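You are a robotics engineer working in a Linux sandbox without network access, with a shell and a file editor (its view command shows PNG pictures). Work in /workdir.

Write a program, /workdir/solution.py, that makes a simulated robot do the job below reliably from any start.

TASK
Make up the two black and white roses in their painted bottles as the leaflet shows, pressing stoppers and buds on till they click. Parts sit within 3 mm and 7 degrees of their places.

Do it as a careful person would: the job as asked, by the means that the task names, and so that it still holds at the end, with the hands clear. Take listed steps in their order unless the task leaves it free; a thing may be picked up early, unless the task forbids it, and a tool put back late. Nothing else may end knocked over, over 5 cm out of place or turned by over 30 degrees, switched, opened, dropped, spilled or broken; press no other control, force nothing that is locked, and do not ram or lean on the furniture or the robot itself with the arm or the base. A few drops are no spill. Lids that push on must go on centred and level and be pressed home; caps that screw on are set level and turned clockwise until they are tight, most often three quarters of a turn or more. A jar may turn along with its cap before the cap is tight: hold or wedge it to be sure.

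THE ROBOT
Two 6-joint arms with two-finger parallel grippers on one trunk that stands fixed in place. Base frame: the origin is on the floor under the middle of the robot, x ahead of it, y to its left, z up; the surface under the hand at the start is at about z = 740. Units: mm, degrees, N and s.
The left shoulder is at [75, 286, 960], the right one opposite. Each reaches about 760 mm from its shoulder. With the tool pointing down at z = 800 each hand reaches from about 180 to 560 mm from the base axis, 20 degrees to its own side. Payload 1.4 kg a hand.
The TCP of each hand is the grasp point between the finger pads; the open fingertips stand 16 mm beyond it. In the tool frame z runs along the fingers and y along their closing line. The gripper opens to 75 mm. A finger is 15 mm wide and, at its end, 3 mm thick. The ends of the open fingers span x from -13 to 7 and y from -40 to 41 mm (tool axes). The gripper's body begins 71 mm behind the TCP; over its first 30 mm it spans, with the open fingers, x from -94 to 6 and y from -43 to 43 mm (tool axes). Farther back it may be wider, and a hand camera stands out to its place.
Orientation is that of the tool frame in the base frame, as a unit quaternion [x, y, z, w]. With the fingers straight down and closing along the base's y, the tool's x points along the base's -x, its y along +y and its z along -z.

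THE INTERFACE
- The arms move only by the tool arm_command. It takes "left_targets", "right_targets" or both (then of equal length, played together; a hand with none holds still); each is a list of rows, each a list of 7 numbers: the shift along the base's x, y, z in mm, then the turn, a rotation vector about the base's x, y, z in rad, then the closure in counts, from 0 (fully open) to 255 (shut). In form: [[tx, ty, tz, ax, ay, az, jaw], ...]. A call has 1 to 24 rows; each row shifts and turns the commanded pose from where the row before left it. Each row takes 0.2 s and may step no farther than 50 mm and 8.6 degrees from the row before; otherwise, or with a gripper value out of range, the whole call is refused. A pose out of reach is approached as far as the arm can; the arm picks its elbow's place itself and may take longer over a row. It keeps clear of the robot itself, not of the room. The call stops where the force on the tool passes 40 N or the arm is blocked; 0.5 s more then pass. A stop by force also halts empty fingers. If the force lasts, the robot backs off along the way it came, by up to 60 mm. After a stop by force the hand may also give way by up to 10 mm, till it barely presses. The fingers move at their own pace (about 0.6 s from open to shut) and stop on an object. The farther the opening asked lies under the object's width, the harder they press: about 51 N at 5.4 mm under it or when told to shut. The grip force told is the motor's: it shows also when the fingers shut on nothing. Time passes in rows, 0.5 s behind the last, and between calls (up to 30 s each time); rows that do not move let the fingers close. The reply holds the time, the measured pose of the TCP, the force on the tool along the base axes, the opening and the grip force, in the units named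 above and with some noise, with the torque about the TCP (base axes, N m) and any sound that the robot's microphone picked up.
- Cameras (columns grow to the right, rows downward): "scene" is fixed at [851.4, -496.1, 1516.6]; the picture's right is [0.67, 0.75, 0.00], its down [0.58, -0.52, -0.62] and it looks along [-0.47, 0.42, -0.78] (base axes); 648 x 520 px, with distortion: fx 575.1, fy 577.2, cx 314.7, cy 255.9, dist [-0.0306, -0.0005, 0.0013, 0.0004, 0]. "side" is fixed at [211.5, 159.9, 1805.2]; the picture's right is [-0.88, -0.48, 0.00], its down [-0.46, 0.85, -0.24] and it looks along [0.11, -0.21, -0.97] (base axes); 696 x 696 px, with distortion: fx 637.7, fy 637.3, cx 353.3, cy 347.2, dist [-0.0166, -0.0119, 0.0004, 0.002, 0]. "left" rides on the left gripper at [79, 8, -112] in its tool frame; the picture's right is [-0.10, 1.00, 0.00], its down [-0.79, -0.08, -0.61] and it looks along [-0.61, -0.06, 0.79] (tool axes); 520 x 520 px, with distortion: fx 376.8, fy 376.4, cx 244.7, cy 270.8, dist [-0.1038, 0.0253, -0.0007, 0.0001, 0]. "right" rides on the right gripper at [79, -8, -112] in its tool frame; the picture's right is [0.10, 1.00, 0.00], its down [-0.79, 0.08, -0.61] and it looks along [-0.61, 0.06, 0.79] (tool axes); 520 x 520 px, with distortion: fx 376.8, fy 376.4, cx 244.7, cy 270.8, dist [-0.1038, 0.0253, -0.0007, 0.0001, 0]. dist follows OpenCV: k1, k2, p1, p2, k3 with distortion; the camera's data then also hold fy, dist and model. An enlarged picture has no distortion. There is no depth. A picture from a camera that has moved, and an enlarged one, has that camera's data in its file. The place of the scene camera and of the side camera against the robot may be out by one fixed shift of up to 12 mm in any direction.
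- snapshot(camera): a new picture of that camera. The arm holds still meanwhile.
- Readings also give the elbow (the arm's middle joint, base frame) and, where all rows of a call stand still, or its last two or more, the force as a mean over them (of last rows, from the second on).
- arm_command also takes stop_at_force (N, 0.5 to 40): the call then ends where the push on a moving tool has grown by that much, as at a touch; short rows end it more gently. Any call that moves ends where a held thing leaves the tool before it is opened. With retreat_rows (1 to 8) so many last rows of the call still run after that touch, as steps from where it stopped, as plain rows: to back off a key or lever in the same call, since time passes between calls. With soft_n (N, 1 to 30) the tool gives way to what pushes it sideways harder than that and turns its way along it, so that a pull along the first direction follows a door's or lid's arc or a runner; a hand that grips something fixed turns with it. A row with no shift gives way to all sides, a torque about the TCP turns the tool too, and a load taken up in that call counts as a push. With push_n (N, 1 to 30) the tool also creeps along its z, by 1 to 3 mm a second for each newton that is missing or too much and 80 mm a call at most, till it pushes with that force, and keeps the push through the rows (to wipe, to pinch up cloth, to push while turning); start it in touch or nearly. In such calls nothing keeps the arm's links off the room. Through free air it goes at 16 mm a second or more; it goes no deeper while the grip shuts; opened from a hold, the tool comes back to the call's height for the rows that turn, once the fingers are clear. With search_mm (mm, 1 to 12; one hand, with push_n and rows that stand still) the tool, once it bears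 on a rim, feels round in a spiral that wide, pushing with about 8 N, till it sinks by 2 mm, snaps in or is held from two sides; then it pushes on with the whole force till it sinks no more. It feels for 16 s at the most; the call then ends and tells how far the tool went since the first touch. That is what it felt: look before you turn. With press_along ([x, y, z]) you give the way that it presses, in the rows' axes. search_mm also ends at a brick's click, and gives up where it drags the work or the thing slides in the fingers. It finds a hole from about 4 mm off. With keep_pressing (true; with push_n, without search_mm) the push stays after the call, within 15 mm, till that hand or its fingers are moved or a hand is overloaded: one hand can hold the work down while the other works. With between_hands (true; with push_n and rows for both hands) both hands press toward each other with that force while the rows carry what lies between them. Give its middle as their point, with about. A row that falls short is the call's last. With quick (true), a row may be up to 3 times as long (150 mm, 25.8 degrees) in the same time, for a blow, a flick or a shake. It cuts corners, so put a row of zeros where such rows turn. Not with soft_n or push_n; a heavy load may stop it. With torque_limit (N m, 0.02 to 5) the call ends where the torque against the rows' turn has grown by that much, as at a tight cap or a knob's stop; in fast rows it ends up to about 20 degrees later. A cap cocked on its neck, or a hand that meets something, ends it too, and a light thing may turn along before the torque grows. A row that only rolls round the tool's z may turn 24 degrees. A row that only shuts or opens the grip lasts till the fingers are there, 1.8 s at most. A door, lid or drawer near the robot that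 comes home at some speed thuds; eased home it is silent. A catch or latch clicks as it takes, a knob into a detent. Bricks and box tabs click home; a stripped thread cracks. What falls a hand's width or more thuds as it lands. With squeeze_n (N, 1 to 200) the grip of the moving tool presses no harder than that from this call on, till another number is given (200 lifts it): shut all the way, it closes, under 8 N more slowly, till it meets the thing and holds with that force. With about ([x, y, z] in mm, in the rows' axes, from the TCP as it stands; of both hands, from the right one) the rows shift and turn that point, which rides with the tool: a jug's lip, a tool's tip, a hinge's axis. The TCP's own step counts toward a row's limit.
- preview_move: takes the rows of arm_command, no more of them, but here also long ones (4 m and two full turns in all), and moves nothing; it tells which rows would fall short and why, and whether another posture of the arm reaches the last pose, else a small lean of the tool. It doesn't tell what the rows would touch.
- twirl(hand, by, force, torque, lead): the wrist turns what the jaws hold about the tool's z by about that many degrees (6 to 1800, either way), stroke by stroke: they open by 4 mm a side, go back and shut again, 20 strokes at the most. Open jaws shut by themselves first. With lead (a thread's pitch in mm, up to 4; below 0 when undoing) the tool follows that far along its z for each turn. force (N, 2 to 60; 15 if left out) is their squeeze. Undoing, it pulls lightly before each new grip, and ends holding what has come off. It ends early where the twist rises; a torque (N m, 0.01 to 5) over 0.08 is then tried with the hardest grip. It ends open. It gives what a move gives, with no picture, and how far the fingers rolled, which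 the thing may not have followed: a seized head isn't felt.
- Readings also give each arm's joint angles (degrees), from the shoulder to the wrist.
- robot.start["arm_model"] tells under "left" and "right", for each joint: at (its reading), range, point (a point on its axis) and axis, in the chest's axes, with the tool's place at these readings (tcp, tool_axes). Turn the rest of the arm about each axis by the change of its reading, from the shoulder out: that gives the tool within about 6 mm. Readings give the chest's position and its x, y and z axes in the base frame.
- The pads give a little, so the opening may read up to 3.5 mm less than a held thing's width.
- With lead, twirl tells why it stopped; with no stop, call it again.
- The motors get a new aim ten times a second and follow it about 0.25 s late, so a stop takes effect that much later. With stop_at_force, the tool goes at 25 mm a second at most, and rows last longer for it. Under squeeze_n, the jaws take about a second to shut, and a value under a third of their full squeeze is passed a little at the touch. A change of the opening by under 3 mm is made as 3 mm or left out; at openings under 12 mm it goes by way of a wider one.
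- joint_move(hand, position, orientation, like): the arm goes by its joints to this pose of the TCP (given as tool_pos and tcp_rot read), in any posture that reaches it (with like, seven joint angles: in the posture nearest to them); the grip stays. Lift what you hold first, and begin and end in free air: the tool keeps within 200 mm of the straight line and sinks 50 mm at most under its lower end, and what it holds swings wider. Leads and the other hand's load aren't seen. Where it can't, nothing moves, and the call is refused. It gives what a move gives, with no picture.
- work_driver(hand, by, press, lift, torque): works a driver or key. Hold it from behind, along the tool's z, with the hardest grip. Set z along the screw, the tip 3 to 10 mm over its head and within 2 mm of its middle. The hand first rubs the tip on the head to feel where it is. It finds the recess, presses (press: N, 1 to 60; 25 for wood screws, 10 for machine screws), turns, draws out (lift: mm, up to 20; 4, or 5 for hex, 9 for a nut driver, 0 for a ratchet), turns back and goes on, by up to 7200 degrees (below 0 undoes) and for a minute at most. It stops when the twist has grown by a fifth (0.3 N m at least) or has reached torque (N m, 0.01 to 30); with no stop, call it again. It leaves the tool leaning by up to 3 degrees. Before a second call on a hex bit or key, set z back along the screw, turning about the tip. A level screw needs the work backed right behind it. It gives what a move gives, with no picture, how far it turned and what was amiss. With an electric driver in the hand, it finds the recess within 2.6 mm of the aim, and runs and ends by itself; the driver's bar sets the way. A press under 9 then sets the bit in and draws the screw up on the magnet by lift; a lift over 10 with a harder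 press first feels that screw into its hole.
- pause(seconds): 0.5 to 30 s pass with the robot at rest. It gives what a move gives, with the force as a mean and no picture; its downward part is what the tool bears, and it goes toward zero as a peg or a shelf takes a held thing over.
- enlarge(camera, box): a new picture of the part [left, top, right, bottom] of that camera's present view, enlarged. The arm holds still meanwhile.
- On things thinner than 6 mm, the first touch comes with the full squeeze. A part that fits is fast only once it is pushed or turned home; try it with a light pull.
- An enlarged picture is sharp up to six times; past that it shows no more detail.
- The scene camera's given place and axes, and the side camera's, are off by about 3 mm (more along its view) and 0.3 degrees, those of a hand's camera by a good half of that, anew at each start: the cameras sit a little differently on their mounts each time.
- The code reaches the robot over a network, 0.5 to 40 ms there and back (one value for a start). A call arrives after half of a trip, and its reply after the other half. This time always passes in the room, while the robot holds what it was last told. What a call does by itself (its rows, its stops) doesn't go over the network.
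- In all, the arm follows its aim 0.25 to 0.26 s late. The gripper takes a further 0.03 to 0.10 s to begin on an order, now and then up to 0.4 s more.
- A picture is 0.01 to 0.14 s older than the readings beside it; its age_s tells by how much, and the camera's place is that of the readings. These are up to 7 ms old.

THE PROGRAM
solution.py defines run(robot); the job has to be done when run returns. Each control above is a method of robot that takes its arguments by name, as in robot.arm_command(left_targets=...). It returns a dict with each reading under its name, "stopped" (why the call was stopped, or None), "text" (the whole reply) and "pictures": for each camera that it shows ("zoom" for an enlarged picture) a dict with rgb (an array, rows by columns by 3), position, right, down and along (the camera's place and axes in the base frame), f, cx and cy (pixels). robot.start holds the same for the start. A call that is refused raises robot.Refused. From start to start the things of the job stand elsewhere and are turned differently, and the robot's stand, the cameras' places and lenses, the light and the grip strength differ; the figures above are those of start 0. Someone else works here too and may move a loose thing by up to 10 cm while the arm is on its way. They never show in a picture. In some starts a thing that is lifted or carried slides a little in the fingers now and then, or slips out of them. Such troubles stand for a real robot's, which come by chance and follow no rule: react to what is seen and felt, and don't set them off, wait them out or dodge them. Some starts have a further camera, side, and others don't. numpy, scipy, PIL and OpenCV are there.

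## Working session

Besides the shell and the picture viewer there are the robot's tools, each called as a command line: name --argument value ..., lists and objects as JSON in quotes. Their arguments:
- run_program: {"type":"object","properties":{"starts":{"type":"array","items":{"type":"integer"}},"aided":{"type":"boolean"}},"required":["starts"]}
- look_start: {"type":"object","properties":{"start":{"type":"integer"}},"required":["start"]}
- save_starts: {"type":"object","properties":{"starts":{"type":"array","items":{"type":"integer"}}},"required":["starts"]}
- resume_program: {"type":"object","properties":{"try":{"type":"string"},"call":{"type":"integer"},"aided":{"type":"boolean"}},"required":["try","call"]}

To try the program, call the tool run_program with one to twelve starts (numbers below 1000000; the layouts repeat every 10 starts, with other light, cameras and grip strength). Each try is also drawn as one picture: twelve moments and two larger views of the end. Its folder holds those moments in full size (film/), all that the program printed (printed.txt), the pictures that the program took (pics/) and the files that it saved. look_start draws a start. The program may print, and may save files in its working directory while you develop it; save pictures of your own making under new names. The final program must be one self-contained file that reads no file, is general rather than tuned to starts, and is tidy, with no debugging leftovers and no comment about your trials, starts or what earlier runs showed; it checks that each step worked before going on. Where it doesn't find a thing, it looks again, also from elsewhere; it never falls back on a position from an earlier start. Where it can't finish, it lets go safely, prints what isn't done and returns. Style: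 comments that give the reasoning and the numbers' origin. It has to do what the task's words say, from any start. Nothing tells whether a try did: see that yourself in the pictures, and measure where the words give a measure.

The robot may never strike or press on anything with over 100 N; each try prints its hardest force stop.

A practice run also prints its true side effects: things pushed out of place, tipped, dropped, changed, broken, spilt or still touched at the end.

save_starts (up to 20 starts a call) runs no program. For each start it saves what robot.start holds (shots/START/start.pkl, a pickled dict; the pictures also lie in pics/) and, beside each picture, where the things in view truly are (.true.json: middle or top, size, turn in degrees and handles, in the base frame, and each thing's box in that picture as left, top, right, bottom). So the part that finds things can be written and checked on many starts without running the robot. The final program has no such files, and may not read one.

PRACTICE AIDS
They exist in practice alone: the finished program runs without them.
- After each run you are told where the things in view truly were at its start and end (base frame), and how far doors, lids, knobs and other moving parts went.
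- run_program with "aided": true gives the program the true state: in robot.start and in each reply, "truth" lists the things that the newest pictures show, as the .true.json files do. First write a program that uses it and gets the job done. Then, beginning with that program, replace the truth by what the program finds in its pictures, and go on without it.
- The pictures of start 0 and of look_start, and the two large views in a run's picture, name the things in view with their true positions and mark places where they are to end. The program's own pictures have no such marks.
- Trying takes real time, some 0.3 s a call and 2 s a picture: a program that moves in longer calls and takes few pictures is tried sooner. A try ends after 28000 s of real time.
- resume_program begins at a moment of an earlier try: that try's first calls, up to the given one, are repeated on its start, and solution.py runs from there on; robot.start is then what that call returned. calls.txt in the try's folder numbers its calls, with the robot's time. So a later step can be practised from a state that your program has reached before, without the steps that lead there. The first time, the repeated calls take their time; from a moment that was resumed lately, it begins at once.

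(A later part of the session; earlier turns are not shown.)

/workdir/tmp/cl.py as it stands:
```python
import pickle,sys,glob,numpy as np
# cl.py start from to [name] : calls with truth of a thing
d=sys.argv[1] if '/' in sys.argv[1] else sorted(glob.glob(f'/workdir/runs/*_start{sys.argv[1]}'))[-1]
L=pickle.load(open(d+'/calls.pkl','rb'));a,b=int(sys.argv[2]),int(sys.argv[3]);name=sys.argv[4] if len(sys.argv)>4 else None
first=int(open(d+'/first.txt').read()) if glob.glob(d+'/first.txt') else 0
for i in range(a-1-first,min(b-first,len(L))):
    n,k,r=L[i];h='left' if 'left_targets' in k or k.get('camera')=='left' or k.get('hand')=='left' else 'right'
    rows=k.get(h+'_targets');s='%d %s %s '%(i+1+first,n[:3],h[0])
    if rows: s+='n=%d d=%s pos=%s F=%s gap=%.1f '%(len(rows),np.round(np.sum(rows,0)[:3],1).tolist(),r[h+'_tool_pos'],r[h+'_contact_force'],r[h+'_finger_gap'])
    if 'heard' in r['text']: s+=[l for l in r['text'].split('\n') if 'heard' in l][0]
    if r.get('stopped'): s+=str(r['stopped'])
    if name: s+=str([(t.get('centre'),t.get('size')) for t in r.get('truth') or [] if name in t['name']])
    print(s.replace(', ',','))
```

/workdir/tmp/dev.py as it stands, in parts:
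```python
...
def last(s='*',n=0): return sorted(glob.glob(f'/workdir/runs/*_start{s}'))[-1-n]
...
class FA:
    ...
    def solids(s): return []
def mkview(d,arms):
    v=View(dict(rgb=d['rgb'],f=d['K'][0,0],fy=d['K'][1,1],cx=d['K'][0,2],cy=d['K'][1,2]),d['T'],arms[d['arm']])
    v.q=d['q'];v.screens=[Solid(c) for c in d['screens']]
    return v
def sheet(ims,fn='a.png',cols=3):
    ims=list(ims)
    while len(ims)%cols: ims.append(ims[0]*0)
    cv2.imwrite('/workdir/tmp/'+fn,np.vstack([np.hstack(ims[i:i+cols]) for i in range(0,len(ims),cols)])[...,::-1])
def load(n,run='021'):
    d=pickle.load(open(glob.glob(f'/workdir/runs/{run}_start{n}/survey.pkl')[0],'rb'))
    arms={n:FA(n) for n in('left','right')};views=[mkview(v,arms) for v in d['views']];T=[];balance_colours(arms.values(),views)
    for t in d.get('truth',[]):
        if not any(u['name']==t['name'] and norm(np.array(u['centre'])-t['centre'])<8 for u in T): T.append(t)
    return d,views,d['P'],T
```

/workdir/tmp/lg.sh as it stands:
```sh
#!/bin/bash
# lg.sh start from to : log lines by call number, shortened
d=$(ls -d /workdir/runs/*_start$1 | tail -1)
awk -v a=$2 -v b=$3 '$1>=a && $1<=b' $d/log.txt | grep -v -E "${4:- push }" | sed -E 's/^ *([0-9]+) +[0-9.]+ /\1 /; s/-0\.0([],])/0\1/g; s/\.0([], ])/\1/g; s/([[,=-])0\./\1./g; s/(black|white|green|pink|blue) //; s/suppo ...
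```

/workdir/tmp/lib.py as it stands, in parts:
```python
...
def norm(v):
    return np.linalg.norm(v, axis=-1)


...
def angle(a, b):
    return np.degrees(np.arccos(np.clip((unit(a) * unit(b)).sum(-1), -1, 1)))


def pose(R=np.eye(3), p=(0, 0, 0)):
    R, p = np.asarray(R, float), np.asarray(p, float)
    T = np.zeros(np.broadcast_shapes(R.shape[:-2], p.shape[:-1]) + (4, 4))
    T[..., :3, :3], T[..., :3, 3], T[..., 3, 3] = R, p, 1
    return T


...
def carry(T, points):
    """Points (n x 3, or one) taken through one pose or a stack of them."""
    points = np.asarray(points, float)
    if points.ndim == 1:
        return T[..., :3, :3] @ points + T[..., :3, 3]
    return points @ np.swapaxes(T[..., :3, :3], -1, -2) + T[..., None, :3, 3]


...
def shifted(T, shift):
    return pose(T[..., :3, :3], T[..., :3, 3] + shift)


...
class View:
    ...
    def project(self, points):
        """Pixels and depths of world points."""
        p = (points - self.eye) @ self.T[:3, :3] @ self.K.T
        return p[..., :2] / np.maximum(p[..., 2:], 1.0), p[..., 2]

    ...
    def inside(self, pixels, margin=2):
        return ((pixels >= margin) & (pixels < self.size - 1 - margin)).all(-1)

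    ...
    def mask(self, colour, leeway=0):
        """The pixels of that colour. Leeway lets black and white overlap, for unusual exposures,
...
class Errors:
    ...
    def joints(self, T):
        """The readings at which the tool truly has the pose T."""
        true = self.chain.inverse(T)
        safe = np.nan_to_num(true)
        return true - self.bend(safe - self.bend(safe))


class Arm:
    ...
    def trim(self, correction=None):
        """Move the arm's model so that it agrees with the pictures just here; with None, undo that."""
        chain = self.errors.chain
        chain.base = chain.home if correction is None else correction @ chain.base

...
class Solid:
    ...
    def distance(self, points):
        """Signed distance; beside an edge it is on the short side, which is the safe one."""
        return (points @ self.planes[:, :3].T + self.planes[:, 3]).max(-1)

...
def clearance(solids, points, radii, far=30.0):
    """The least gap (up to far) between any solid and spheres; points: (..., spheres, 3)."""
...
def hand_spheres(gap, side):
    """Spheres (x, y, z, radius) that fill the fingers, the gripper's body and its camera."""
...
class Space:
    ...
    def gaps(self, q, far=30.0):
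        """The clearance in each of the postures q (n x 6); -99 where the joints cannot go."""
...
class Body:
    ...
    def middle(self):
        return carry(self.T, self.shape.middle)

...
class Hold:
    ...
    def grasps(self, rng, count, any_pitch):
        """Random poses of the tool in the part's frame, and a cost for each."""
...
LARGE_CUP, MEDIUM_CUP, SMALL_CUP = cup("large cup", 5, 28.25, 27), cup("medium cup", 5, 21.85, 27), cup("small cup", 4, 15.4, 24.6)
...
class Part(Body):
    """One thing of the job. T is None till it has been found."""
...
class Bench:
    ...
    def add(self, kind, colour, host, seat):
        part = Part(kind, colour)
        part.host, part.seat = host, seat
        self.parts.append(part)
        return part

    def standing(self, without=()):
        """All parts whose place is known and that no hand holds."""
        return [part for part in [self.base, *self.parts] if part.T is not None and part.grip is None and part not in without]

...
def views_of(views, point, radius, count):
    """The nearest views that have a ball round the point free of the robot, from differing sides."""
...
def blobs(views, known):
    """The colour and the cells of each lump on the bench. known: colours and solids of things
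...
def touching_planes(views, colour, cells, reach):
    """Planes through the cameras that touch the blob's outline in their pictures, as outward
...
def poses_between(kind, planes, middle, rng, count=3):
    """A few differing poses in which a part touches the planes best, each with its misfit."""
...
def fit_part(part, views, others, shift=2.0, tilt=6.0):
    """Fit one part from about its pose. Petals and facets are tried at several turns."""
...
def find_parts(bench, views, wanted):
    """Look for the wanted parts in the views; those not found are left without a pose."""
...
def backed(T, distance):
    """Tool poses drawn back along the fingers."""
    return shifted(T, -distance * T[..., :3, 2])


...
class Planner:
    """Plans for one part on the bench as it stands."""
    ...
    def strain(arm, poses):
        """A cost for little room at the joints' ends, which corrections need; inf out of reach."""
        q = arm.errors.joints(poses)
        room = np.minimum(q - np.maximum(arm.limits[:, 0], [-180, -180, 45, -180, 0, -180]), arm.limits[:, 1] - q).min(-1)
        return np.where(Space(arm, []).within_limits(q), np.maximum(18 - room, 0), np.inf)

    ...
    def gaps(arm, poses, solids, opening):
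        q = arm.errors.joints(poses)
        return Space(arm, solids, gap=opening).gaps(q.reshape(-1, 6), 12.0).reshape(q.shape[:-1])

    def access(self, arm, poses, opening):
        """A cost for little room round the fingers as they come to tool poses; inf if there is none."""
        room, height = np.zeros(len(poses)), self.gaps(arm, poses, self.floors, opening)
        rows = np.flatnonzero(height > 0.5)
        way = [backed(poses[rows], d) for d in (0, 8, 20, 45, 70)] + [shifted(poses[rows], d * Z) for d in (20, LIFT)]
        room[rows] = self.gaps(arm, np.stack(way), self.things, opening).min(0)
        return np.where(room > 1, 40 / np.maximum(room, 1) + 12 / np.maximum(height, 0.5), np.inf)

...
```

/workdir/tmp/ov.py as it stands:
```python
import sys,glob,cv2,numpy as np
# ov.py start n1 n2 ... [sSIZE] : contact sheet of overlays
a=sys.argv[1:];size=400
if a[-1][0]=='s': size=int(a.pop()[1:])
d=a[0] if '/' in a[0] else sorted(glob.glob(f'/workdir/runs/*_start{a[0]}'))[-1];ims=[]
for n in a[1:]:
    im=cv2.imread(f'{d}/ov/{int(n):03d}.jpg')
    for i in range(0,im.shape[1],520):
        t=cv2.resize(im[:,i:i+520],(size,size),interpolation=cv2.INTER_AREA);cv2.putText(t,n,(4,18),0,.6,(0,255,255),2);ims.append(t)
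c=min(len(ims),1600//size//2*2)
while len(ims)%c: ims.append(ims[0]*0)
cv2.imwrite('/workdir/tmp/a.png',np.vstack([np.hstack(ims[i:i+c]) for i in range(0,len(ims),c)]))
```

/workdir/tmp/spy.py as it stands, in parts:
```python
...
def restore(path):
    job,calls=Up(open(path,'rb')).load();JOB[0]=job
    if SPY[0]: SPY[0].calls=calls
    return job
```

View /workdir/runs/025_start52/film/11_474s.png

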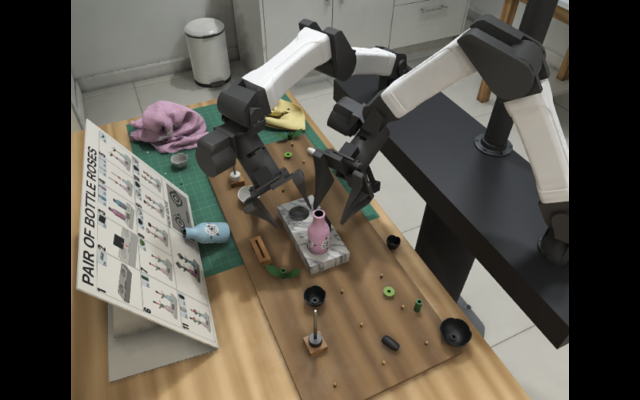

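```bash
cd /workdir && for s in 50 51; do echo == $s; tmp/lg.sh $s 0 3000 | grep -E "attempt|TROUBLE|survey|plan " | awk '$1>'$([ $s = 50 ] && echo 1700 || echo 950) | cut -c1-150; done
```

```text
== 50
1746 attempt medium cup 
1752 plan medium cup arm=right pitch=-22.9 width=42.7 opening=58.7 drop=6.5 cost=15.7 goal=[426,-51.3,931.5] tilt=.2 
1799 attempt small cup 
1869 survey missing=['small cup'] 
1869 TROUBLE what=the small cup is not in sight 
1869 attempt small cup 
1937 survey missing=['small cup'] 
1937 TROUBLE what=the small cup is not in sight 
1937 attempt small cup 
2006 survey missing=[] 
2012 plan small cup arm=right pitch=-39.4 width=29.8 opening=45.8 drop=10.5 cost=28.7 goal=[424.8,54.7,957.1] tilt=.2 
2028 replan drop=None cost=9.2 goal=[490.9,-140.3,749.9] slid=[-10.3,.9,-.4,2,1.2,3.3] 
2038 attempt small cup 
2042 plan small cup arm=right pitch=-37.7 width=29.8 opening=45.8 drop=8.5 cost=26.2 goal=[424.8,54.7,957.1] tilt=.2 
2109 attempt small cup 
2115 TROUBLE what=no grip reaches the small cup 
2115 attempt small cup 
2120 TROUBLE what=no grip reaches the small cup 
2120 attempt small cup 
2125 TROUBLE {'what': 'no grip reaches the small cup'}
== 51
952 plan medium cup arm=right pitch=-51.4 width=42.7 opening=58.7 drop=6.5 cost=33.1 goal=[435.1,46.8,952] tilt=0 
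1005 attempt medium cup 
1010 plan medium cup arm=right pitch=-22.6 width=42.7 opening=58.7 drop=6.5 cost=15.7 goal=[433.4,-56.7,933.2] tilt=.7 
1017 TROUBLE what=the fingers did not close on the medium cup 
1018 attempt medium cup 
1022 plan medium cup arm=right pitch=-22.2 width=42.7 opening=58.7 drop=6.5 cost=15.3 goal=[433.4,-56.7,933.2] tilt=.7 
1065 attempt small cup 
1131 survey missing=['small cup'] 
1131 TROUBLE what=the small cup is not in sight 
1131 attempt small cup 
1200 survey missing=[] 
1206 plan small cup arm=right pitch=-40.8 width=29.8 opening=45.8 drop=8.5 cost=28.2 goal=[433.6,47.3,957.7] tilt=.1 
1285 attempt small cup 
1291 plan small cup arm=right pitch=-31.2 width=29.8 opening=45.8 drop=8.5 cost=23.5 goal=[431.7,-56.2,939] tilt=.8 
1338 attempt bud 
1348 TROUBLE what=the bud is not where it should be 
1348 attempt bud 
1417 survey missing=[] 
1425 plan bud arm=left pitch=-61.9 width=17 opening=33 drop=.5 cost=40 goal=[433.3,47.6,964.7] tilt=.1 
1565 TROUBLE what=the bud would not go in 
1566 attempt bud 
1567 replan drop=None cost=11 goal=[481.2,308.4,758] slid=[2.4,-.6,.1,-.8,1.9,-2.8] 
1577 attempt bud 
1585 plan bud arm=left pitch=42.5 width=17 opening=33 drop=None cost=39 goal=[357.5,191.2,749.5] tilt=0 
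1603 attempt bud 
1610 plan bud arm=left pitch=-30.6 width=17 opening=33 drop=.5 cost=10.9 goal=[433.3,47.6,964.7] tilt=.1 
1887 TROUBLE {'what': 'the bud would not go in'}
```

```bash
cd /workdir && tmp/lg.sh 51 1338 1350 | cut -c1-200; tmp/lg.sh 51 1425 1570 | cut -c1-170 | grep -v -E "settled|compare"; tmp/lg.sh 51 1005 1020 | cut -c1-170;  tmp/lg.sh 51 700 950 | grep -B4 "did not close" | cut -c1-170; tmp/lg.sh 59 1290 1420 | cut -c1-170 | grep -v -E "settled|compare"
```

```text
1338 compare small cup S[[.61,.59],[.67,.71],[.6,.59]] V[[.44,.38],[.07,.19],[.41,.41]] fits=1 moved=[.1,-1.3,.5,-.2,.7,.9] host=[.5,-1.2,-.8,0,.8,0] slip=[2,.8,.5] #122
1338 check small cup off=[-.1,-.1,1.3,-.2,-.1,0] tilt=1 
1338 attempt bud 
1348 inspect bud S[0,0] moved=[-.4,-.3,-.3] tilt=92.4 #123
1348 TROUBLE what=the bud is not where it should be 
1348 attempt bud 
1425 inspect bud S[.63,.45] moved=[-.4,.1,-.1] tilt=89.8 #124
1425 plan bud arm=left pitch=-61.9 width=17 opening=33 drop=.5 cost=40 goal=[433.3,47.6,964.7] tilt=.1 
1428 approach bud S.66 V[.55] moved=[.3,-.7,.7,1,-2.4,-.5] #125
1430 at grasp miss=[.1,.8,-.2,.2,-.5,.8] 
1431 shut gap=15.6 grip=15.7 
1433 grip bud S[.77,.77] V[.44] moved=[1.4,-.3,.8,0,-1.3,-1.6] gap=15.6 #126
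1451 lined miss=[.3,-.2,.9,0,-.3,0] aim=[.3,-.2,0] 
1452 dipped force=[-3.4,1.8,.8] off=[1.3,.3,-8.8,.9,.7,0] passed=True 
1454 down force=[4.5,-4.2,2] off=[.6,-1.7,3.9,-.2,-.1,.1] 
1465 down force=[3,-3.4,.3] off=[2.2,-1.2,4.3,-.3,-.6,.1] 
1472 down force=[3.1,-3.7,.1] off=[1.5,-.9,4.7,-.5,-.8,.1] 
1479 down force=[2.8,-2.4,.5] off=[1.6,-.2,4.2,-.4,-.5,.1] 
1495 lined miss=[.8,.2,2.1,.4,.4,0] aim=[.9,.2,0] 
1502 lined miss=[.4,.7,3.1,.2,.4,0] aim=[.6,.7,0] 
1506 dipped force=[-3.1,3.8,.9] off=[8.6,-2.7,1.3,-.2,-.5,0] passed=False 
1530 lined miss=[-.9,-1.3,3.1,-.2,.3,0] aim=[-.8,-1.3,0] 
1536 lined miss=[-.2,.3,3.4,.2,0,0] aim=[-.1,.2,0] 
1537 dipped force=[-1.5,1.1,.2] off=[0,-.4,-4.1,1,.7,0] passed=True 
1539 down force=[2.8,-3,2.4] off=[.9,-.8,4.3,0,-.3,0] 
1546 down force=[4.2,-4.1,.6] off=[2.1,-.8,5,-.5,-.9,.2] 
1553 down force=[2.1,-3.9,.3] off=[.9,-.8,6.2,-.5,-.8,.1] 
1564 down force=[3.7,-3,1] off=[2.9,-1.2,5.1,-.5,-1.1,.3] 
1565 TROUBLE what=the bud would not go in 
1566 attempt bud 
1567 grip bud S[.73,.73] V[.44] moved=[.2,0,-.3,-.4,1.1,-.1] gap=15.8 #135
1567 replan drop=None cost=11 goal=[481.2,308.4,758] slid=[2.4,-.6,.1,-.8,1.9,-2.8] 
1005 compare medium cup S[[.69,.55],[.4,.71],[.54,.5]] V[[.46,.55],[.05,.18],[.4,.51]] fits=1 moved=[.5,-.1,0,.1,0,.2] host=[.6,0,0,0,.1,0] slip=[0,.2,-.3] #99
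1005 check medium cup off=[-.1,-.1,0,.1,-.1,0] tilt=.1 
1005 attempt medium cup 
1010 inspect medium cup S[.65] moved=[.7,.8,-1.1] tilt=.2 #100
1010 plan medium cup arm=right pitch=-22.6 width=42.7 opening=58.7 drop=6.5 cost=15.7 goal=[433.4,-56.7,933.2] tilt=.7 
1012 approach medium cup S.68 V[.69] moved=[.2,2.4,-.1,.2,-.1,.1] #101
1015 at grasp miss=[.7,.6,-.9,.3,-.3,.2] 
1016 shut gap=37.7 grip=11.7 
1017 TROUBLE what=the fingers did not close on the medium cup 
1018 attempt medium cup 
825 plan large cup arm=right pitch=-38.2 width=55.5 opening=71.5 drop=.5 cost=16.2 goal=[435.1,46.8,946] tilt=0 
827 approach large cup S.66 V[.62] moved=[.1,.3,.1,-1.8,.9,1] #76
833 at grasp miss=[-.1,.2,.9,.4,.5,.2] 
834 shut gap=50.2 grip=12.1 
835 TROUBLE what=the fingers did not close on the large cup 
--
840 plan large cup arm=right pitch=-39.5 width=55.5 opening=71.5 drop=.5 cost=16.7 goal=[435.1,46.8,946] tilt=0 
842 approach large cup S.65 V[.63] moved=[-.1,-.2,0,-.1,.2,-.4] #78
845 at grasp miss=[.5,-.3,.9,.5,.4,0] 
846 shut gap=50.1 grip=5.6 
847 TROUBLE what=the fingers did not close on the large cup 
1290 shut gap=16.1 grip=10.2 
1292 grip bud S[.74,.74] V[.4] moved=[-.6,.7,-.1,-.7,-1.3,1.7] gap=16.1 #124
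1312 lined miss=[-.5,-.1,3.1,.1,-.4,0] aim=[-.4,-.2,0] 
1313 dipped force=[-.7,3,.4] off=[.8,1,-4.7,.6,.2,0] passed=True 
1315 down force=[3,-4.4,2.6] off=[.6,-1.1,4.4,-.2,-.4,.3] 
1326 down force=[3.8,-4,.8] off=[-.1,2.1,5.3,0,-.6,.4] 
1334 down force=[-.7,-.3,.9] off=[1.8,.5,4.7,.1,-1.1,.5] 
1357 landed off=[.9,-1.4,3,.8,-1.8,1.4] gap=15.5 
1357 press levers=[3.2,466.3,369.4,124,-91,.9] q=[51.6,21.6,93.9,12.1,144.7,40.3] 
1371 cut short why=stopped in row 2 (left hand): the arm was blocked; the commanded pose is now the measured one force=[-1.2,3.1,3.1] 
1373 pressed off=[-2.7,3.6,3.7,1,-2.2,2.4] gap=15.5 clicks=0 
1385 landed off=[4.2,1.9,2.7,1.1,-2,.3] gap=15.5 
1385 press levers=[3.2,467.7,372.1,127.1,-85.9,-1.2] q=[51,21.3,94.7,10.5,144.2,38.9] 
1398 cut short why=stopped in row 2 (left hand): the arm was blocked; the commanded pose is now the measured one force=[-.5,-.4,2.3] 
1400 pressed off=[-1.2,5,3.6,1.5,-1.5,.7] gap=15.5 clicks=0 
1412 landed off=[4.3,2.1,2.5,1.1,-1.5,-.1] gap=15.5 
1412 press levers=[3.2,468.1,372.7,127.5,-85.2,-1.2] q=[50.8,21.2,94.5,11,143.6,38.8] 
```

```bash
cd /workdir && tmp/lg.sh 59 1412 1440 | cut -c1-200; cat tmp/tf.py | cut -c1-200; ls runs/025_start5[01]/*.pkl; python - <<'E'
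import json,glob
for s in (0,1):
    seen=set()
    for f in glob.glob(f'/workdir/shots/{s}/pics/*.true.json'):
        d=json.load(open(f))
        for t in (d if isinstance(d,list) else d.get('things',[])):
            if t['name'] not in seen and 'small' in t['name']: seen.add(t['name']);print(s,{k:v for k,v in t.items() if k!='box'})
E
```

```text
1412 landed off=[4.3,2.1,2.5,1.1,-1.5,-.1] gap=15.5 
1412 press levers=[3.2,468.1,372.7,127.5,-85.2,-1.2] q=[50.8,21.2,94.5,11,143.6,38.8] 
1425 cut short why=stopped in row 2 (left hand): the arm was blocked; the commanded pose is now the measured one force=[-.2,.9,3.2] 
1427 pressed off=[-.9,5.1,3.3,1.9,-1.3,.3] gap=15.5 clicks=0 
1433 compare bud S[[.73,.61],[0,0],[.72,.46]] V[[.29,.49],[0,0],[.24,.35]] fits=1 moved=[-.4,.8,3.6,.1,-.5,-.9] host=[0,-.2,.2,0,-.1,0] slip=[-.7,-1.9,-1] #127
1433 check bud off=[-.4,1,3.5,0,-.4,0] tilt=.2 
1433 TROUBLE what=the bud does not sit right 
1433 attempt bud 
from dev import *
verbose=len(sys.argv)==2
if not verbose:
    import dev
    dev.note=lambda *a,**k:None
NM={'bottle':'bud bottle','leaf sprig':'leaf sprig','sleeve':'stem sleeve','calyx':'calyx','large cup':'large petal cup','medium cup':'medium petal cup','small cup':'small petal cup','name plate':'nam
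for n in sys.argv[1:]:
    d,V,P,T=load(n);t=time.time()
    for v in V: v.doubt=.4
    b=Bench();find_base(b.base,V);b.board=b.base.T;b.leaflet=find_leaflet(P);find_parts(b,V,b.parts)
    pl=[t for t in T if t['name']=='name plate'][0]['centre'];W=pose(p=[pl[0]-120,pl[1],749])@inv(b.base.T)
    out=[]
    for p in b.parts:
        if p.T is None: out.append('MISSING '+str(p));continue
        c=carry(W,p.middle);m=[t for t in T if t['name']==NM[p.kind.name] and norm(c-t['centre'])<25];tilt=angle(p.T[:3,2],Z)
        if m and norm(c-m[0]['centre'])<3 and abs(tilt-m[0]['tilt'])<6 and p.support>.45: continue
        if p.kind is STEM and p.support>.45: continue
        out.append('%s s%.2f tilt%d '%(p,p.support,tilt)+('err%s truetilt%d'%((c-m[0]['centre']).round(1),m[0]['tilt']) if m else 'at%s'%c.round()))
    print(n,'%.0fs'%(time.time()-t),'base',b.base.T[:3,3]-[pl[0]-120,pl[1],749],'rest',[(c.low.round(),c.high.round()) for c in b.clutter],'|','; '.join(out))
    pickle.dump([p.T for p in [b.base]+b.parts]+[[c.corners for c in b.clutter]],open(f'found{n}.pkl','wb'))
runs/025_start50/calls.pkl
runs/025_start50/survey.pkl
runs/025_start50/survey1171.pkl
runs/025_start50/survey1869.pkl
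runs/025_start50/survey1937.pkl
runs/025_start50/survey2006.pkl
runs/025_start51/calls.pkl
runs/025_start51/survey.pkl
runs/025_start51/survey1131.pkl
runs/025_start51/survey1200.pkl
runs/025_start51/survey1417.pkl
0 {'name': 'small petal cup', 'centre': [625.0, -328.0, 752.0], 'size': [29.0, 29.0, 25.0], 'yaw': -91.0, 'tilt': 0, 'foot_top_z': [740.0, 765.0]}
1 {'name': 'small petal cup', 'centre': [571.0, -407.0, 752.0], 'size': [29.0, 29.0, 25.0], 'yaw': -86.0, 'tilt': 0, 'foot_top_z': [740.0, 765.0]}
```

```bash
cd /workdir/tmp && cat > rs.py <<'E'
# rs.py start ck survey : replay a search
from dev import *
import dev
d=last(sys.argv[1]);job=restore(f'{d}/ck/{sys.argv[2]}.pkl');S=pickle.load(open(f'{d}/survey{sys.argv[3]}.pkl','rb'))
arms={a.name:a for a in job.arms};views=[mkview(v,arms) for v in S['views']];b=job.bench
find_parts(b,views,[p for p in b.parts if not p.done])
print([(str(p),None if p.T is None else p.middle.round()) for p in b.parts if not p.done])
if len(sys.argv)>4:
    pt=np.array(eval(sys.argv[4]),float);ims=[]
    for v in views:
        px,dp=v.project(pt)
        if v.inside(px,10) and dp>50:
            h=int(45*v.f/dp);x,y=px.astype(int);pad=lambda a:np.pad(a,((200,200),(200,200),(0,0)))[y+200-h:y+200+h,x+200-h:x+200+h]
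            m=np.dstack([v.mask('white'),v.mask('pink'),v.clear==0]).astype(np.uint8)*255
            ims+=[cv2.resize(pad(v.rgb),(160,160)),cv2.resize(pad(m),(160,160))]
    sheet(ims,cols=8)
E
python rs.py 50 1799 1869 "[625,-328,752]" | cut -c1-220
```

```text
   0    0.0 lump  colour=black at=[263.4,53.3,754.1] cells=212.0 best=[('small cup', 0.63), ('small cup', 0.67)] fits=[('small cup', 0.52), ('small cup', 0.22), ('small cup', 0.21)] 
   0    0.0 lump  colour=black at=[324.9,174.8,756.8] cells=138.0 best=[('bud', 0.4), ('bud', 0.4)] fits=[('bud', 0.62), ('bud', 0.62), ('bud', 0.59)] 
   0    0.0 lump  colour=black at=[652.6,-155.2,778.8] cells=10.0 best=[('bud', 2.21), ('bud', 2.22)] fits=[] 
   0    0.0 lump  colour=black at=[658.7,-154.2,789.5] cells=13.0 best=[('bud', 2.36), ('small cup', 2.36)] fits=[] 
   0    0.0 lump  colour=white at=[287.9,-414.7,752.9] cells=9.0 best=[('bud', 2.71), ('bud', 2.74)] fits=[] 
   0    0.0 lump  colour=white at=[380.1,-174.9,760.1] cells=182.0 best=[('bud', 0.52), ('bud', 0.54)] fits=[('bud', 0.64), ('bud', 0.66), ('bud', 0.65)] 
   0    0.0 lump  colour=white at=[566.6,425.4,767.1] cells=10574.0 best=[('small cup', 5.19), ('small cup', 5.21)] fits=[] 
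   0    0.0 lump  colour=white at=[624.8,-318.5,759.6] cells=349.0 best=[('small cup', 0.91), ('small cup', 0.96)] fits=[('small cup', 0.24), ('small cup', 0.28), ('small cup', 0.25), ('bud', 0.25)] 
   0    0.0 lump  colour=white at=[641.4,-469.0,784.9] cells=59.0 best=[('bud', 1.05), ('bud', 1.08)] fits=[('bud', 0.16), ('bud', 0.19), ('bud', 0.18)] 
   0    0.0 lump  colour=white at=[761.4,332.4,790.3] cells=194.0 best=[('small cup', 4.56), ('bud', 4.56)] fits=[] 
   0    0.0 lump  colour=white at=[759.1,263.3,789.6] cells=27.0 best=[('small cup', 1.33), ('small cup', 1.35)] fits=[('small cup', 0.05), ('small cup', 0.04), ('bud', 0.08), ('small cup', 0.09)] 
   0    0.0 lump  colour=white at=[765.4,429.8,791.1] cells=18.0 best=[('small cup', 1.97), ('small cup', 2.0)] fits=[] 
   0    0.0 lump  colour=white at=[287.9,-414.7,752.9] cells=9.0 best=[('small cup', 3.57), ('small cup', 3.59)] fits=[] 
   0    0.0 lump  colour=white at=[566.6,425.4,767.1] cells=10574.0 best=[('small cup', 5.17), ('small cup', 5.19)] fits=[] 
   0    0.0 lump  colour=white at=[624.8,-318.5,759.6] cells=349.0 best=[('small cup', 0.91), ('small cup', 0.96)] fits=[('small cup', 0.23), ('small cup', 0.28), ('small cup', 0.26)] 
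   0    0.0 lump  colour=white at=[641.4,-469.0,784.9] cells=59.0 best=[('small cup', 2.07), ('small cup', 2.07)] fits=[('small cup', 0.1), ('small cup', 0.17), ('small cup', 0.21)] 
   0    0.0 lump  colour=white at=[761.4,332.4,790.3] cells=194.0 best=[('small cup', 5.75), ('small cup', 5.77)] fits=[] 
   0    0.0 lump  colour=white at=[759.1,263.3,789.6] cells=27.0 best=[('small cup', 3.66), ('small cup', 3.68)] fits=[] 
   0    0.0 lump  colour=white at=[765.4,429.8,791.1] cells=18.0 best=[('small cup', 4.73), ('small cup', 4.85)] fits=[] 
[('white small cup', None), ('black small cup', array([265.,  53., 751.])), ('black bud', array([325., 174., 757.])), ('white bud', array([ 381., -174.,  758.]))]
```

View /workdir/tmp/a.png

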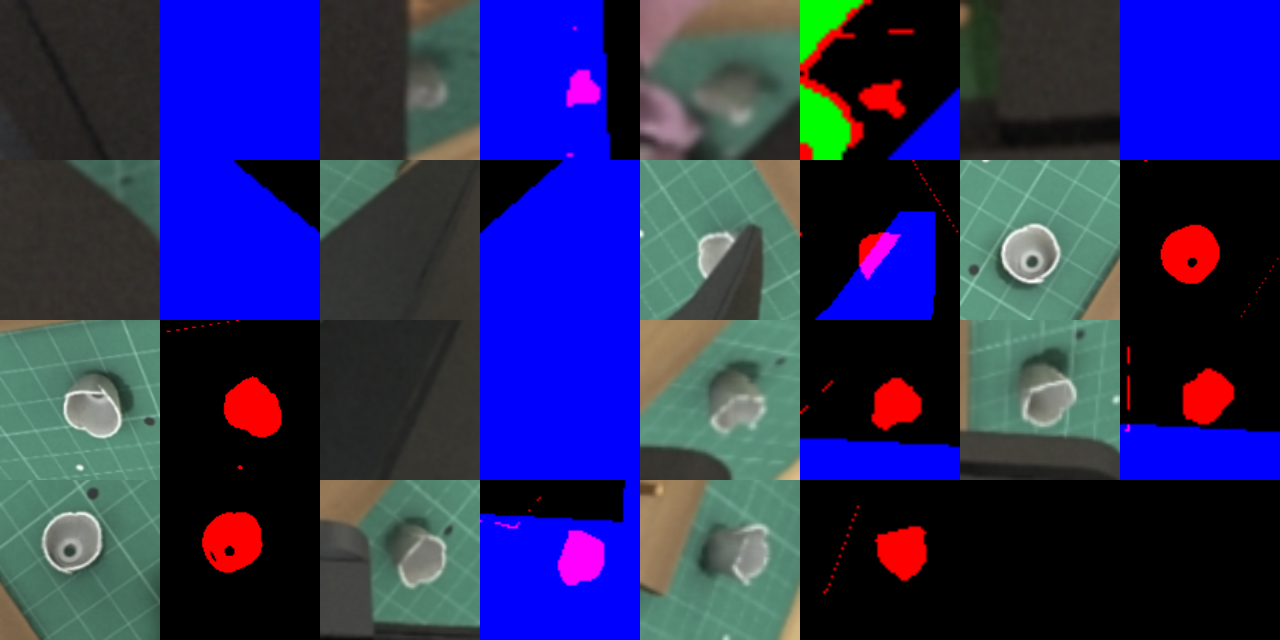

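```bash
cd /workdir/tmp && cat > t.py <<'E'
from dev import *
d=last('50');job=restore(f'{d}/ck/1799.pkl');S=pickle.load(open(f'{d}/survey1869.pkl','rb'))
arms={a.name:a for a in job.arms};views=[mkview(v,arms) for v in S['views']];b=job.bench
known = [("white", b.leaflet)] + [(part.colour, solid) for part in b.standing() if part.done or part is b.base for solid in part.solids()]
cells=[c for col,c in blobs(views,known) if col=='white' and norm(c.mean(0)-[625,-320,758])<20][0]
pl=touching_planes(views,'white',cells,14)
for c,T in poses_between(SMALL_CUP,pl,cells.mean(0),np.random.default_rng(0)): print(round(c,2),T[:3,3],angle(T[:3,2],Z))
vs=views_of(views,cells.mean(0),14,6);print([(v.arm.name,round(norm(v.eye-cells.mean(0)))) for v in vs])
ims=[]
for doubt in (.8,1.5,2.5):
    for v in vs: v.doubt=doubt
    p=Part(SMALL_CUP,'white',pose(p=[*cells.mean(0)[:2],741]));fit_part(p,vs,[],2.0);print(doubt,p.support,p.supports,p.T[:3,3],angle(p.T[:3,2],Z),[v.slips[id(p.shape)].round(1) for v in vs])
E
python t.py
```

```text
0.91 [ 616.38 -316.03  778.25] 153.7540339038085
0.96 [ 637.02 -322.16  748.2 ] 45.87612116705575
0.96 [ 615.37 -314.16  750.04] 38.38349806230529
[('right', 315), ('right', 320), ('right', 326), ('right', 619), ('right', 524), ('right', 595)]
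0.8 0.4843000156882925 [0.56 0.61 0.54 0.29 0.49 0.33] [ 624.97 -318.15  740.85] 1.7427617580540156 [array([ 0. , -0.4,  1.1]), array([ 0.1,  0.2, -0.9]), array([-1. ,  1.8,  5.4]), array([ 0.2, -0.3,  0.3]), array([-1. ,  1.3,  1.9]), array([-1.4,  1.3, -0.6])]
1.5 0.48616439351907625 [0.5  0.63 0.6  0.31 0.46 0.31] [ 625.08 -317.96  740.46] 2.6465891082168795 [array([ 0.4, -0.6,  1.1]), array([ 0.3,  0.2, -1.3]), array([-0.8,  2.1,  5.8]), array([ 0.7, -0.1, -0. ]), array([-1.5,  2.2,  2.7]), array([-1.6,  1. , -1.4])]
2.5 0.4824472476773326 [0.55 0.66 0.56 0.27 0.46 0.29] [ 624.45 -318.03  741.03] 1.1969532211716776 [array([ 0.6, -0.6,  0.8]), array([ 0.4,  0.2, -1.1]), array([-0.6,  1.9,  5.1]), array([ 0.4, -0.3, -0.1]), array([-1.8,  2.8,  3. ]), array([-1.6,  0.9, -2. ])]
```

```bash
cd /workdir/tmp && cat > t.py <<'E'
from dev import *
d=last('50');job=restore(sorted(glob.glob(f'{d}/ck/21*.pkl'))[-1]);b=job.bench
p=[p for p in b.parts if not p.done][0];print(p,p.T,angle(p.T[:3,2],Z),b.board[:3,3])
for a in job.arms: a.trim()
P=Planner(b,job.arms,p,job.rng);hold=p.kind.holds[0]
for arm in job.arms:
    g,c=hold.grasps(job.rng,12000,True);picks=p.T@g;st=P.strain(arm,picks);ok=np.isfinite(st);print(arm.name,'reach',ok.sum())
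    for op in (45.8,36.8):
        hand=hand_spheres(op,arm.side);own=clearance(p.kind.hulls,carry(g[ok],hand[:,:3]),hand[:,3])>2
        pk=picks[ok][own];h=P.gaps(arm,pk,P.floors,op);print(op,own.sum(),'height',np.sort(h)[::-1][:5],(h>.5).sum(),'access',np.isfinite(P.access(arm,pk,op)).sum())
for s in P.solids:
    if s.distance(p.middle[None])<40: print(s.low,s.high)
E
python t.py; python ov.py 50 $(grep inspect ../runs/025_start50/log.txt | tail -1 | sed 's/.*#//') s400
```

```text
black small cup [[ -0.51   0.24  -0.82 275.24]
 [ -0.4   -0.92  -0.02  53.74]
 [ -0.76   0.32   0.57 744.7 ]
 [  0.     0.     0.     1.  ]] 55.48469544093854 [419.56   1.52 748.92]
left reach 2544
45.8 2544 height [7.25 6.7  6.37 6.09 5.97] 77 access 0
36.8 2544 height [7.27 6.76 6.71 6.25 6.15] 85 access 0
right reach 2467
45.8 2467 height [7.84 7.41 7.19 6.94 6.87] 54 access 0
36.8 2467 height [7.86 7.43 7.2  7.   6.89] 64 access 0
[ 200. -900.  600.] [1300.  900.  740.]
[ 271.37 -360.52  718.62] [574.78 363.65 749.23]
```

View /workdir/tmp/a.png

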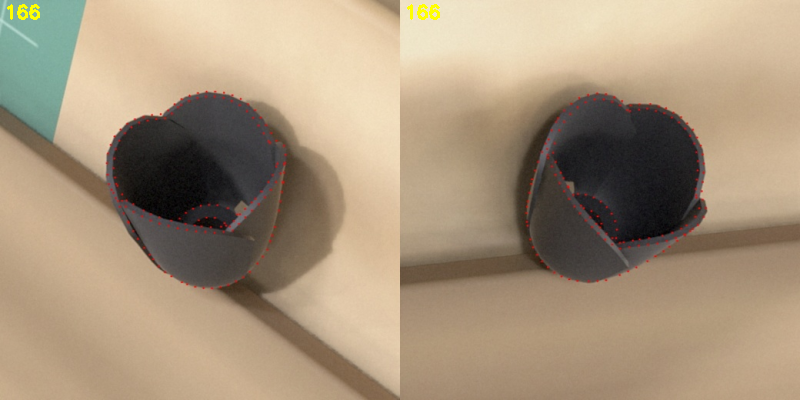

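```bash
cd /workdir/tmp && cat >> t.py <<'E'
for arm in job.arms:
    g,c=hold.grasps(job.rng,12000,True);picks=p.T@g;st=P.strain(arm,picks);pk=picks[np.isfinite(st)];h=P.gaps(arm,pk,P.floors,45.8)
    print(np.percentile(h,[50,75,90,95]));pk=pk[h>.5][:8]
    way=np.stack([backed(pk,d) for d in (0,8,20,45,70)]+[shifted(pk,d*Z) for d in (20,45)])
    print(P.gaps(arm,way,P.things,45.8).T);print(pk[:,:3,2],arm.errors.joints(pk))
E
python t.py | tail -52; grep -n "TRUNK" -A6 ../src/d_solid.py | head -30; grep -n "def link_spheres" -A22 ../src/d_solid.py
```

```text
45.8 2467 height [7.84 7.41 7.19 6.94 6.87] 54 access 0
36.8 2467 height [7.86 7.43 7.2  7.   6.89] 64 access 0
[ 200. -900.  600.] [1300.  900.  740.]
[ 271.37 -360.52  718.62] [574.78 363.65 749.23]
[-55.92 -37.64 -19.22  -5.21]
[[-39.83 -43.72 -40.84 -50.73 -42.59 -34.94 -38.71]
 [-33.5  -32.97 -34.53 -43.81 -50.62 -28.12 -29.4 ]
 [-17.8  -20.16 -22.85 -29.87 -40.94 -16.52 -25.19]
 [-43.27 -48.41 -45.33 -58.5  -45.92 -43.04 -49.61]
 [-26.05 -28.42 -29.49 -26.26 -10.61 -23.6  -17.16]
 [-16.54 -18.43 -20.65 -27.3  -44.91 -12.07 -13.25]
 [-21.44 -22.3  -26.42 -32.2  -23.92 -22.22 -23.04]
 [-24.91 -28.71 -31.71 -27.48  -9.55 -25.69 -19.14]]
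[[-0.45  0.01 -0.89]
 [-0.39 -0.1  -0.91]
 [-0.3  -0.19 -0.93]
 [-0.51  0.01 -0.86]
 [-0.35 -0.3  -0.89]
 [-0.36  0.21 -0.91]
 [-0.4   0.11 -0.91]
 [-0.36 -0.3  -0.88]] [[ 38.69  52.15  89.87  56.86  72.41  37.41]
 [ 37.15  46.    98.54  48.23  70.13  38.79]
 [ 36.34  40.   108.93  36.13  68.81  41.92]
 [ 37.67  55.57  84.92  62.24  70.47  35.42]
 [ 33.17  41.2  110.22  34.26  62.25  40.25]
 [ 44.09  54.57  83.25  63.54  82.62  39.72]
 [ 41.37  52.59  86.48  60.5   77.88  38.7 ]
 [ 32.97  41.69 109.52  35.08  61.92  39.81]]
[-58.2  -39.63 -21.19  -5.89]
[[-39.74 -45.04 -99.   -99.   -99.   -43.77 -99.  ]
 [-26.51 -30.15 -33.43 -31.66 -23.04 -26.49 -20.79]
 [  1.03 -99.   -99.   -99.   -99.     1.03   1.03]
 [-26.25 -29.05 -29.78 -38.7  -99.   -23.65 -23.87]
 [-44.35 -51.44 -50.88 -52.46 -99.   -43.97 -43.52]
 [-19.28 -22.16 -24.14 -32.91 -37.93 -18.61 -16.91]
 [-17.91 -20.31 -21.4  -35.06 -49.43 -16.57 -25.22]
 [ -9.08 -10.07 -14.75 -20.78 -99.    -9.82  -9.69]]
[[-0.52  0.   -0.86]
 [-0.39  0.31 -0.87]
 [-0.28  0.4  -0.87]
 [-0.38  0.01 -0.92]
 [-0.51  0.11 -0.85]
 [-0.35  0.01 -0.94]
 [-0.34  0.11 -0.94]
 [-0.33 -0.09 -0.94]] [[  46.04   73.4    48.81   81.3    66.56   40.61]
 [  42.75   53.91   86.2    45.36   59.19   47.9 ]
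 [  52.71   33.56  115.51   21.35   61.14 -114.76]
 [  47.78   63.8    62.89   69.31   71.98   44.74]
 [  44.5    67.49   60.54   71.61   62.66   41.27]
 [  48.34   61.82   66.06   66.36   73.37   45.75]
 [  46.84   56.64   75.69   57.39   70.16   47.23]
 [  50.15   66.14   57.25   73.98   77.75   45.17]]
112:TRUNK = [box((-70, 178), (-410, 410), (830, 905)), box((-70, 115), (-95, 95), (0, 840)),
113-         turned([(42, 890), (42, 1900)], (-30, 0)), *(turned([(85, 890), (85, 1020)], (65, y)) for y in (300, -300))]
101:def link_spheres(chain, q):
102-    """Centres (..., n, 3) and radii of spheres round the upper arm, forearm and wrist."""
103-    _, points, axes = chain.frames(q)
104-    shoulder, elbow, wrist, cross = (points[..., i, :] for i in (1, 2, 3, 4))
105-    centres = [shoulder + (elbow - shoulder) * 0.8]
106-    centres += [elbow + (wrist - elbow) * t for t in np.linspace(0, 1, 6)]
107-    centres += [(wrist + cross) / 2, cross + 45 * chain.side * axes[..., 4, :]]
108-    return np.stack(centres, -2), np.array([42, 62, 58, 52, 48, 45, 45, 48, 42.0])
109-
110-
111-# The robot's own shelf, post and shoulders, with the room that its controller demands round them.
112-TRUNK = [box((-70, 178), (-410, 410), (830, 905)), box((-70, 115), (-95, 95), (0, 840)),
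113-         turned([(42, 890), (42, 1900)], (-30, 0)), *(turned([(85, 890), (85, 1020)], (65, y)) for y in (300, -300))]
```

```bash
cd /workdir && tmp/lg.sh 53 140 560 | cut -c1-150 | head -24; python tmp/cl.py 53 152 161 bottle | cut -c1-230; python - <<'E'
import pickle
L=pickle.load(open('/workdir/runs/025_start53/calls.pkl','rb'));print(L[156][2]['stopped']);print(len(L[156][1]['left_targets']),L[156][2]['clock'],L[155][2]['clock'])
E
grep -h -E " grip " runs/025_start5*/log.txt | sed -E 's/.*grip (.*) support.*moved=(\[[^]]*\]).*/\1 \2/' | awk -F'[][,]' '{if ($2>3||$2<-3||$4>3||$4<-3||$6>5||$6<-5) print}'
```

```text
142 compare name plate S[[.86,.67],[.78,.76]] V[[.44,.41],[.63,.72]] fits=1 moved=[.9,-.3,-1.4,-.1,.3,0] host=[1.1,-.5,-.4,-.1,-.2,-.2] slip=[.9,0,1.1
142 check name plate off=[-.2,.2,-1.1,0,.6,.2] tilt=.5 
142 attempt bottle 
148 inspect bottle S[.64] moved=[1.5,.7,1.5] tilt=.1 #9
148 plan bottle arm=left pitch=-52.4 width=45.4 opening=61.4 drop=.5 cost=50.2 goal=[481.2,89,760.9] tilt=.1 
151 approach bottle S.68 V[.52] moved=[.9,-1,.5,-.1,-.5,-.6] #10
155 at grasp miss=[.7,.5,-.8,-.1,.5,.2] 
156 shut gap=44.4 grip=37.6 
157 cut short why=stopped in row 8 (left hand): the held thing left the tool; the commanded pose is now the measured one force=[-1.8,-.2,-.4] 
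158 TROUBLE what=the bottle slipped out of the fingers 
158 attempt bottle 
223 base at=[472.6,36.7,748.9] S[.57,.4] 
223 in holder stopper stem S.34 
223 in holder stopper stem S.59 
223 survey missing=['bottle'] 
223 TROUBLE what=the bottle is not in sight 
223 attempt bottle 
290 base at=[473,36.5,748.3] S[.67,.45] 
290 in holder stopper stem S.36 
290 in holder stopper stem S.49 
290 survey missing=['bottle'] 
290 TROUBLE what=the bottle is not in sight 
290 attempt bottle 
353 base at=[474,37.1,748.9] S[.65,.42] 
152 arm l n=9 d=[34.0,-12.4,-20.8] pos=[719.5,297.0,799.0] F=[-11.6,-0.8,0.8] gap=61.5 [([729.0,295.0,797.0],[45.0,45.0,115.0]),([509.0,-181.0,796.0],[45.0,45.0,95.0])]
153 arm l n=3 d=[4.7,4.2,16.3] pos=[719.6,298.6,799.6] F=[-3.6,0.5,0.8] gap=61.5 [([729.0,295.0,797.0],[45.0,45.0,115.0]),([509.0,-181.0,796.0],[45.0,45.0,95.0])]
154 arm l n=3 d=[0.1,0.6,-0.1] pos=[720.4,299.3,800.3] F=[0.5,0.1,-0.3] gap=61.5 [([729.0,295.0,797.0],[45.0,45.0,115.0]),([509.0,-181.0,796.0],[45.0,45.0,95.0])]
155 arm l n=3 d=[-0.0,-0.6,0.2] pos=[720.5,298.5,800.5] F=[0.3,0.5,-0.3] gap=61.5 [([729.0,295.0,797.0],[45.0,45.0,115.0]),([509.0,-181.0,796.0],[45.0,45.0,95.0])]
156 arm l n=8 d=[0.0,0.0,0.0] pos=[720.4,298.4,800.6] F=[4.7,0.4,0.3] gap=44.4 [([729.0,295.0,798.0],[45.0,45.0,115.0]),([509.0,-181.0,796.0],[45.0,45.0,95.0])]
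157 arm l n=10 d=[3.3,-0.5,69.6] pos=[720.5,297.8,850.0] F=[-1.8,-0.2,-0.4] gap=22.6 stopped in row 8 (left hand): the held thing left the tool; the commanded pose is now the measured one[([723.0,298.0,798.0],[45.0,45.0,115.0]),([
158 joi l [([722.0,297.0,798.0],[45.0,45.0,115.0]),([509.0,-181.0,796.0],[45.0,45.0,95.0])]
159 arm r n=2 d=[14.5,2.3,-1.6] pos=[295.8,-428.2,1039.8] F=[-3.5,-0.5,-2.6] gap=75.1 [([722.0,297.0,798.0],[45.0,45.0,115.0]),([509.0,-181.0,796.0],[45.0,45.0,95.0])]
160 arm l n=21 d=[-241.7,-10.6,113.4] pos=[484.0,283.3,952.5] F=[7.3,-3.8,-0.4] gap=22.6 [([465.0,331.0,934.0],[45.0,45.0,115.0]),([509.0,-181.0,796.0],[45.0,45.0,95.0])]
161 sna l [([465.0,331.0,934.0],[45.0,45.0,115.0]),([509.0,-181.0,796.0],[45.0,45.0,95.0])]
stopped in row 8 (left hand): the held thing left the tool; the commanded pose is now the measured one
10 303.8 301.3
2115 3566.1 TROUBLE  what=no grip reaches the black small cup 
2120 3581.8 TROUBLE  what=no grip reaches the black small cup 
2125 TROUBLE {'what': 'no grip reaches the black small cup'}
black name plate [-0.1,-0.4,-3.5,0.4,-0.1,-0.5]
1442 2338.7 TROUBLE  what=no grip reaches the black bud 
1448 2363.1 TROUBLE  what=no grip reaches the black bud 
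```

```bash
cd /workdir && grep -H -E "check green leaf" runs/025_start5*/log.txt | sed 's/runs.025_start//; s/log.txt//' | cut -c1-120; python - <<'E'
import pickle
for s in (50,51,56,57,59):
    L=pickle.load(open(f'/workdir/runs/025_start{s}/calls.pkl','rb'));prev={};out=[]
    for i,(n,k,r) in enumerate(L,1):
        for t in r.get('truth') or []:
            if t['name']=='leaf sprig' and t['centre'][2]>870 and t['centre'][2]<904 and t['tilt']<3 and (abs(t['centre'][2]-902)<1.5 or abs(t['centre'][2]-882)<1.5):
                key='P' if t['centre'][2]>892 else 'B'
                if key not in prev or abs(t['yaw']-prev[key])>1.1: prev[key]=t['yaw'];out.append('%d:%s%d'%(i,key,t['yaw']))
    print(s,' '.join(out))
E
```

```text
50/:1064 1564.1 check green leaf sprig off=[-0.4,-0.2,-0.0,0.1,0.8,0.1] tilt=1.0 
50/:1308 2034.8 check green leaf sprig off=[0.0,0.0,-0.5,-0.1,0.6,-0.6] tilt=0.4 
51/: 598  918.9 check green leaf sprig off=[-0.3,-0.4,-0.1,0.2,0.7,0.1] tilt=0.8 
51/: 653 1021.2 check green leaf sprig off=[0.1,-0.0,-0.3,0.0,1.3,-0.2] tilt=0.8 
56/: 620  967.0 check green leaf sprig off=[-0.2,-0.0,-0.1,0.0,0.7,0.2] tilt=0.9 
56/: 666 1054.2 check green leaf sprig off=[-0.3,-0.0,-0.2,-0.1,0.8,1.4] tilt=1.0 
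57/: 711 1072.0 check green leaf sprig off=[-0.1,0.2,0.1,0.2,1.0,-0.6] tilt=1.7 
57/: 894 1348.9 check green leaf sprig off=[-0.4,-0.2,-0.5,-0.0,1.1,-0.1] tilt=0.7 
59/: 678 1004.3 check green leaf sprig off=[-0.2,0.2,-0.1,-0.0,0.6,0.0] tilt=0.9 
59/: 732 1105.2 check green leaf sprig off=[0.2,-0.4,-0.2,0.0,0.8,0.1] tilt=0.5 
50 1058:P-90 1303:B89
51 594:P-90 648:B90 1545:P-88 1885:P-86
56 615:P-90 662:B91
57 707:P89 890:B90 1071:B92 1261:B90 1378:B87 1579:B85 1808:P87 1843:P85 1863:P83 2114:P81 2209:P79 2251:P77 2581:P75 2688:P73 2696:P75
59 674:P90 727:B-90 1340:P88 1346:P90 1402:P88
```

```bash
cd /workdir && python tmp/ov.py 51 123 124 s260; grep -E "survey|inspect black bud" runs/025_start51/log.txt | cut -c1-200; grep -H -E "survey|not where" runs/025_start5[0679]/log.txt | sed 's/runs.025_start//; s/log.txt//' | cut -c1-150
```

```text
  81  136.9 survey  
1131 1895.3 survey  missing=['white small cup'] 
1200 2049.8 survey  missing=[] 
1348 2315.2 inspect black bud support=[0.0,0.0] moved=[-0.4,-0.3,-0.3] tilt=92.4 #123
1417 2442.3 survey  missing=[] 
1425 2472.0 inspect black bud support=[0.63,0.45] moved=[-0.4,0.1,-0.1] tilt=89.8 #124
1585 2713.8 inspect black bud support=[0.64,0.46] moved=[-4.6,3.6,-0.9] tilt=90.0 #136
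1610 2767.6 inspect black bud support=[0.55,0.49] moved=[0.9,1.2,-0.3] tilt=2.0 #139
50/:  83  147.5 survey  
50/:1101 1651.0 TROUBLE  what=the green leaf sprig is not where it should be 
50/:1171 1793.3 survey  missing=['white small cup'] 
50/:1869 3008.4 survey  missing=['white small cup'] 
50/:1937 3174.4 survey  missing=['white small cup'] 
50/:2006 3337.2 survey  missing=[] 
56/:  80  130.7 survey  
56/:1057 1727.6 TROUBLE  what=the black medium cup is not where it should be 
56/:1128 1868.7 survey  missing=[] 
57/:  83  144.4 survey  
57/:1922 2857.0 TROUBLE  what=the green calyx is not where it should be 
57/:1985 2978.0 survey  missing=['white small cup'] 
57/:2328 3527.0 TROUBLE  what=the green calyx is not where it should be 
57/:2395 3654.2 survey  missing=[] 
59/:  81  141.5 survey  
59/:1567 2605.3 survey  missing=['black bud'] 
59/:1633 2748.2 survey  missing=['black bud'] 
59/:1701 2898.6 survey  missing=['black bud'] 
```

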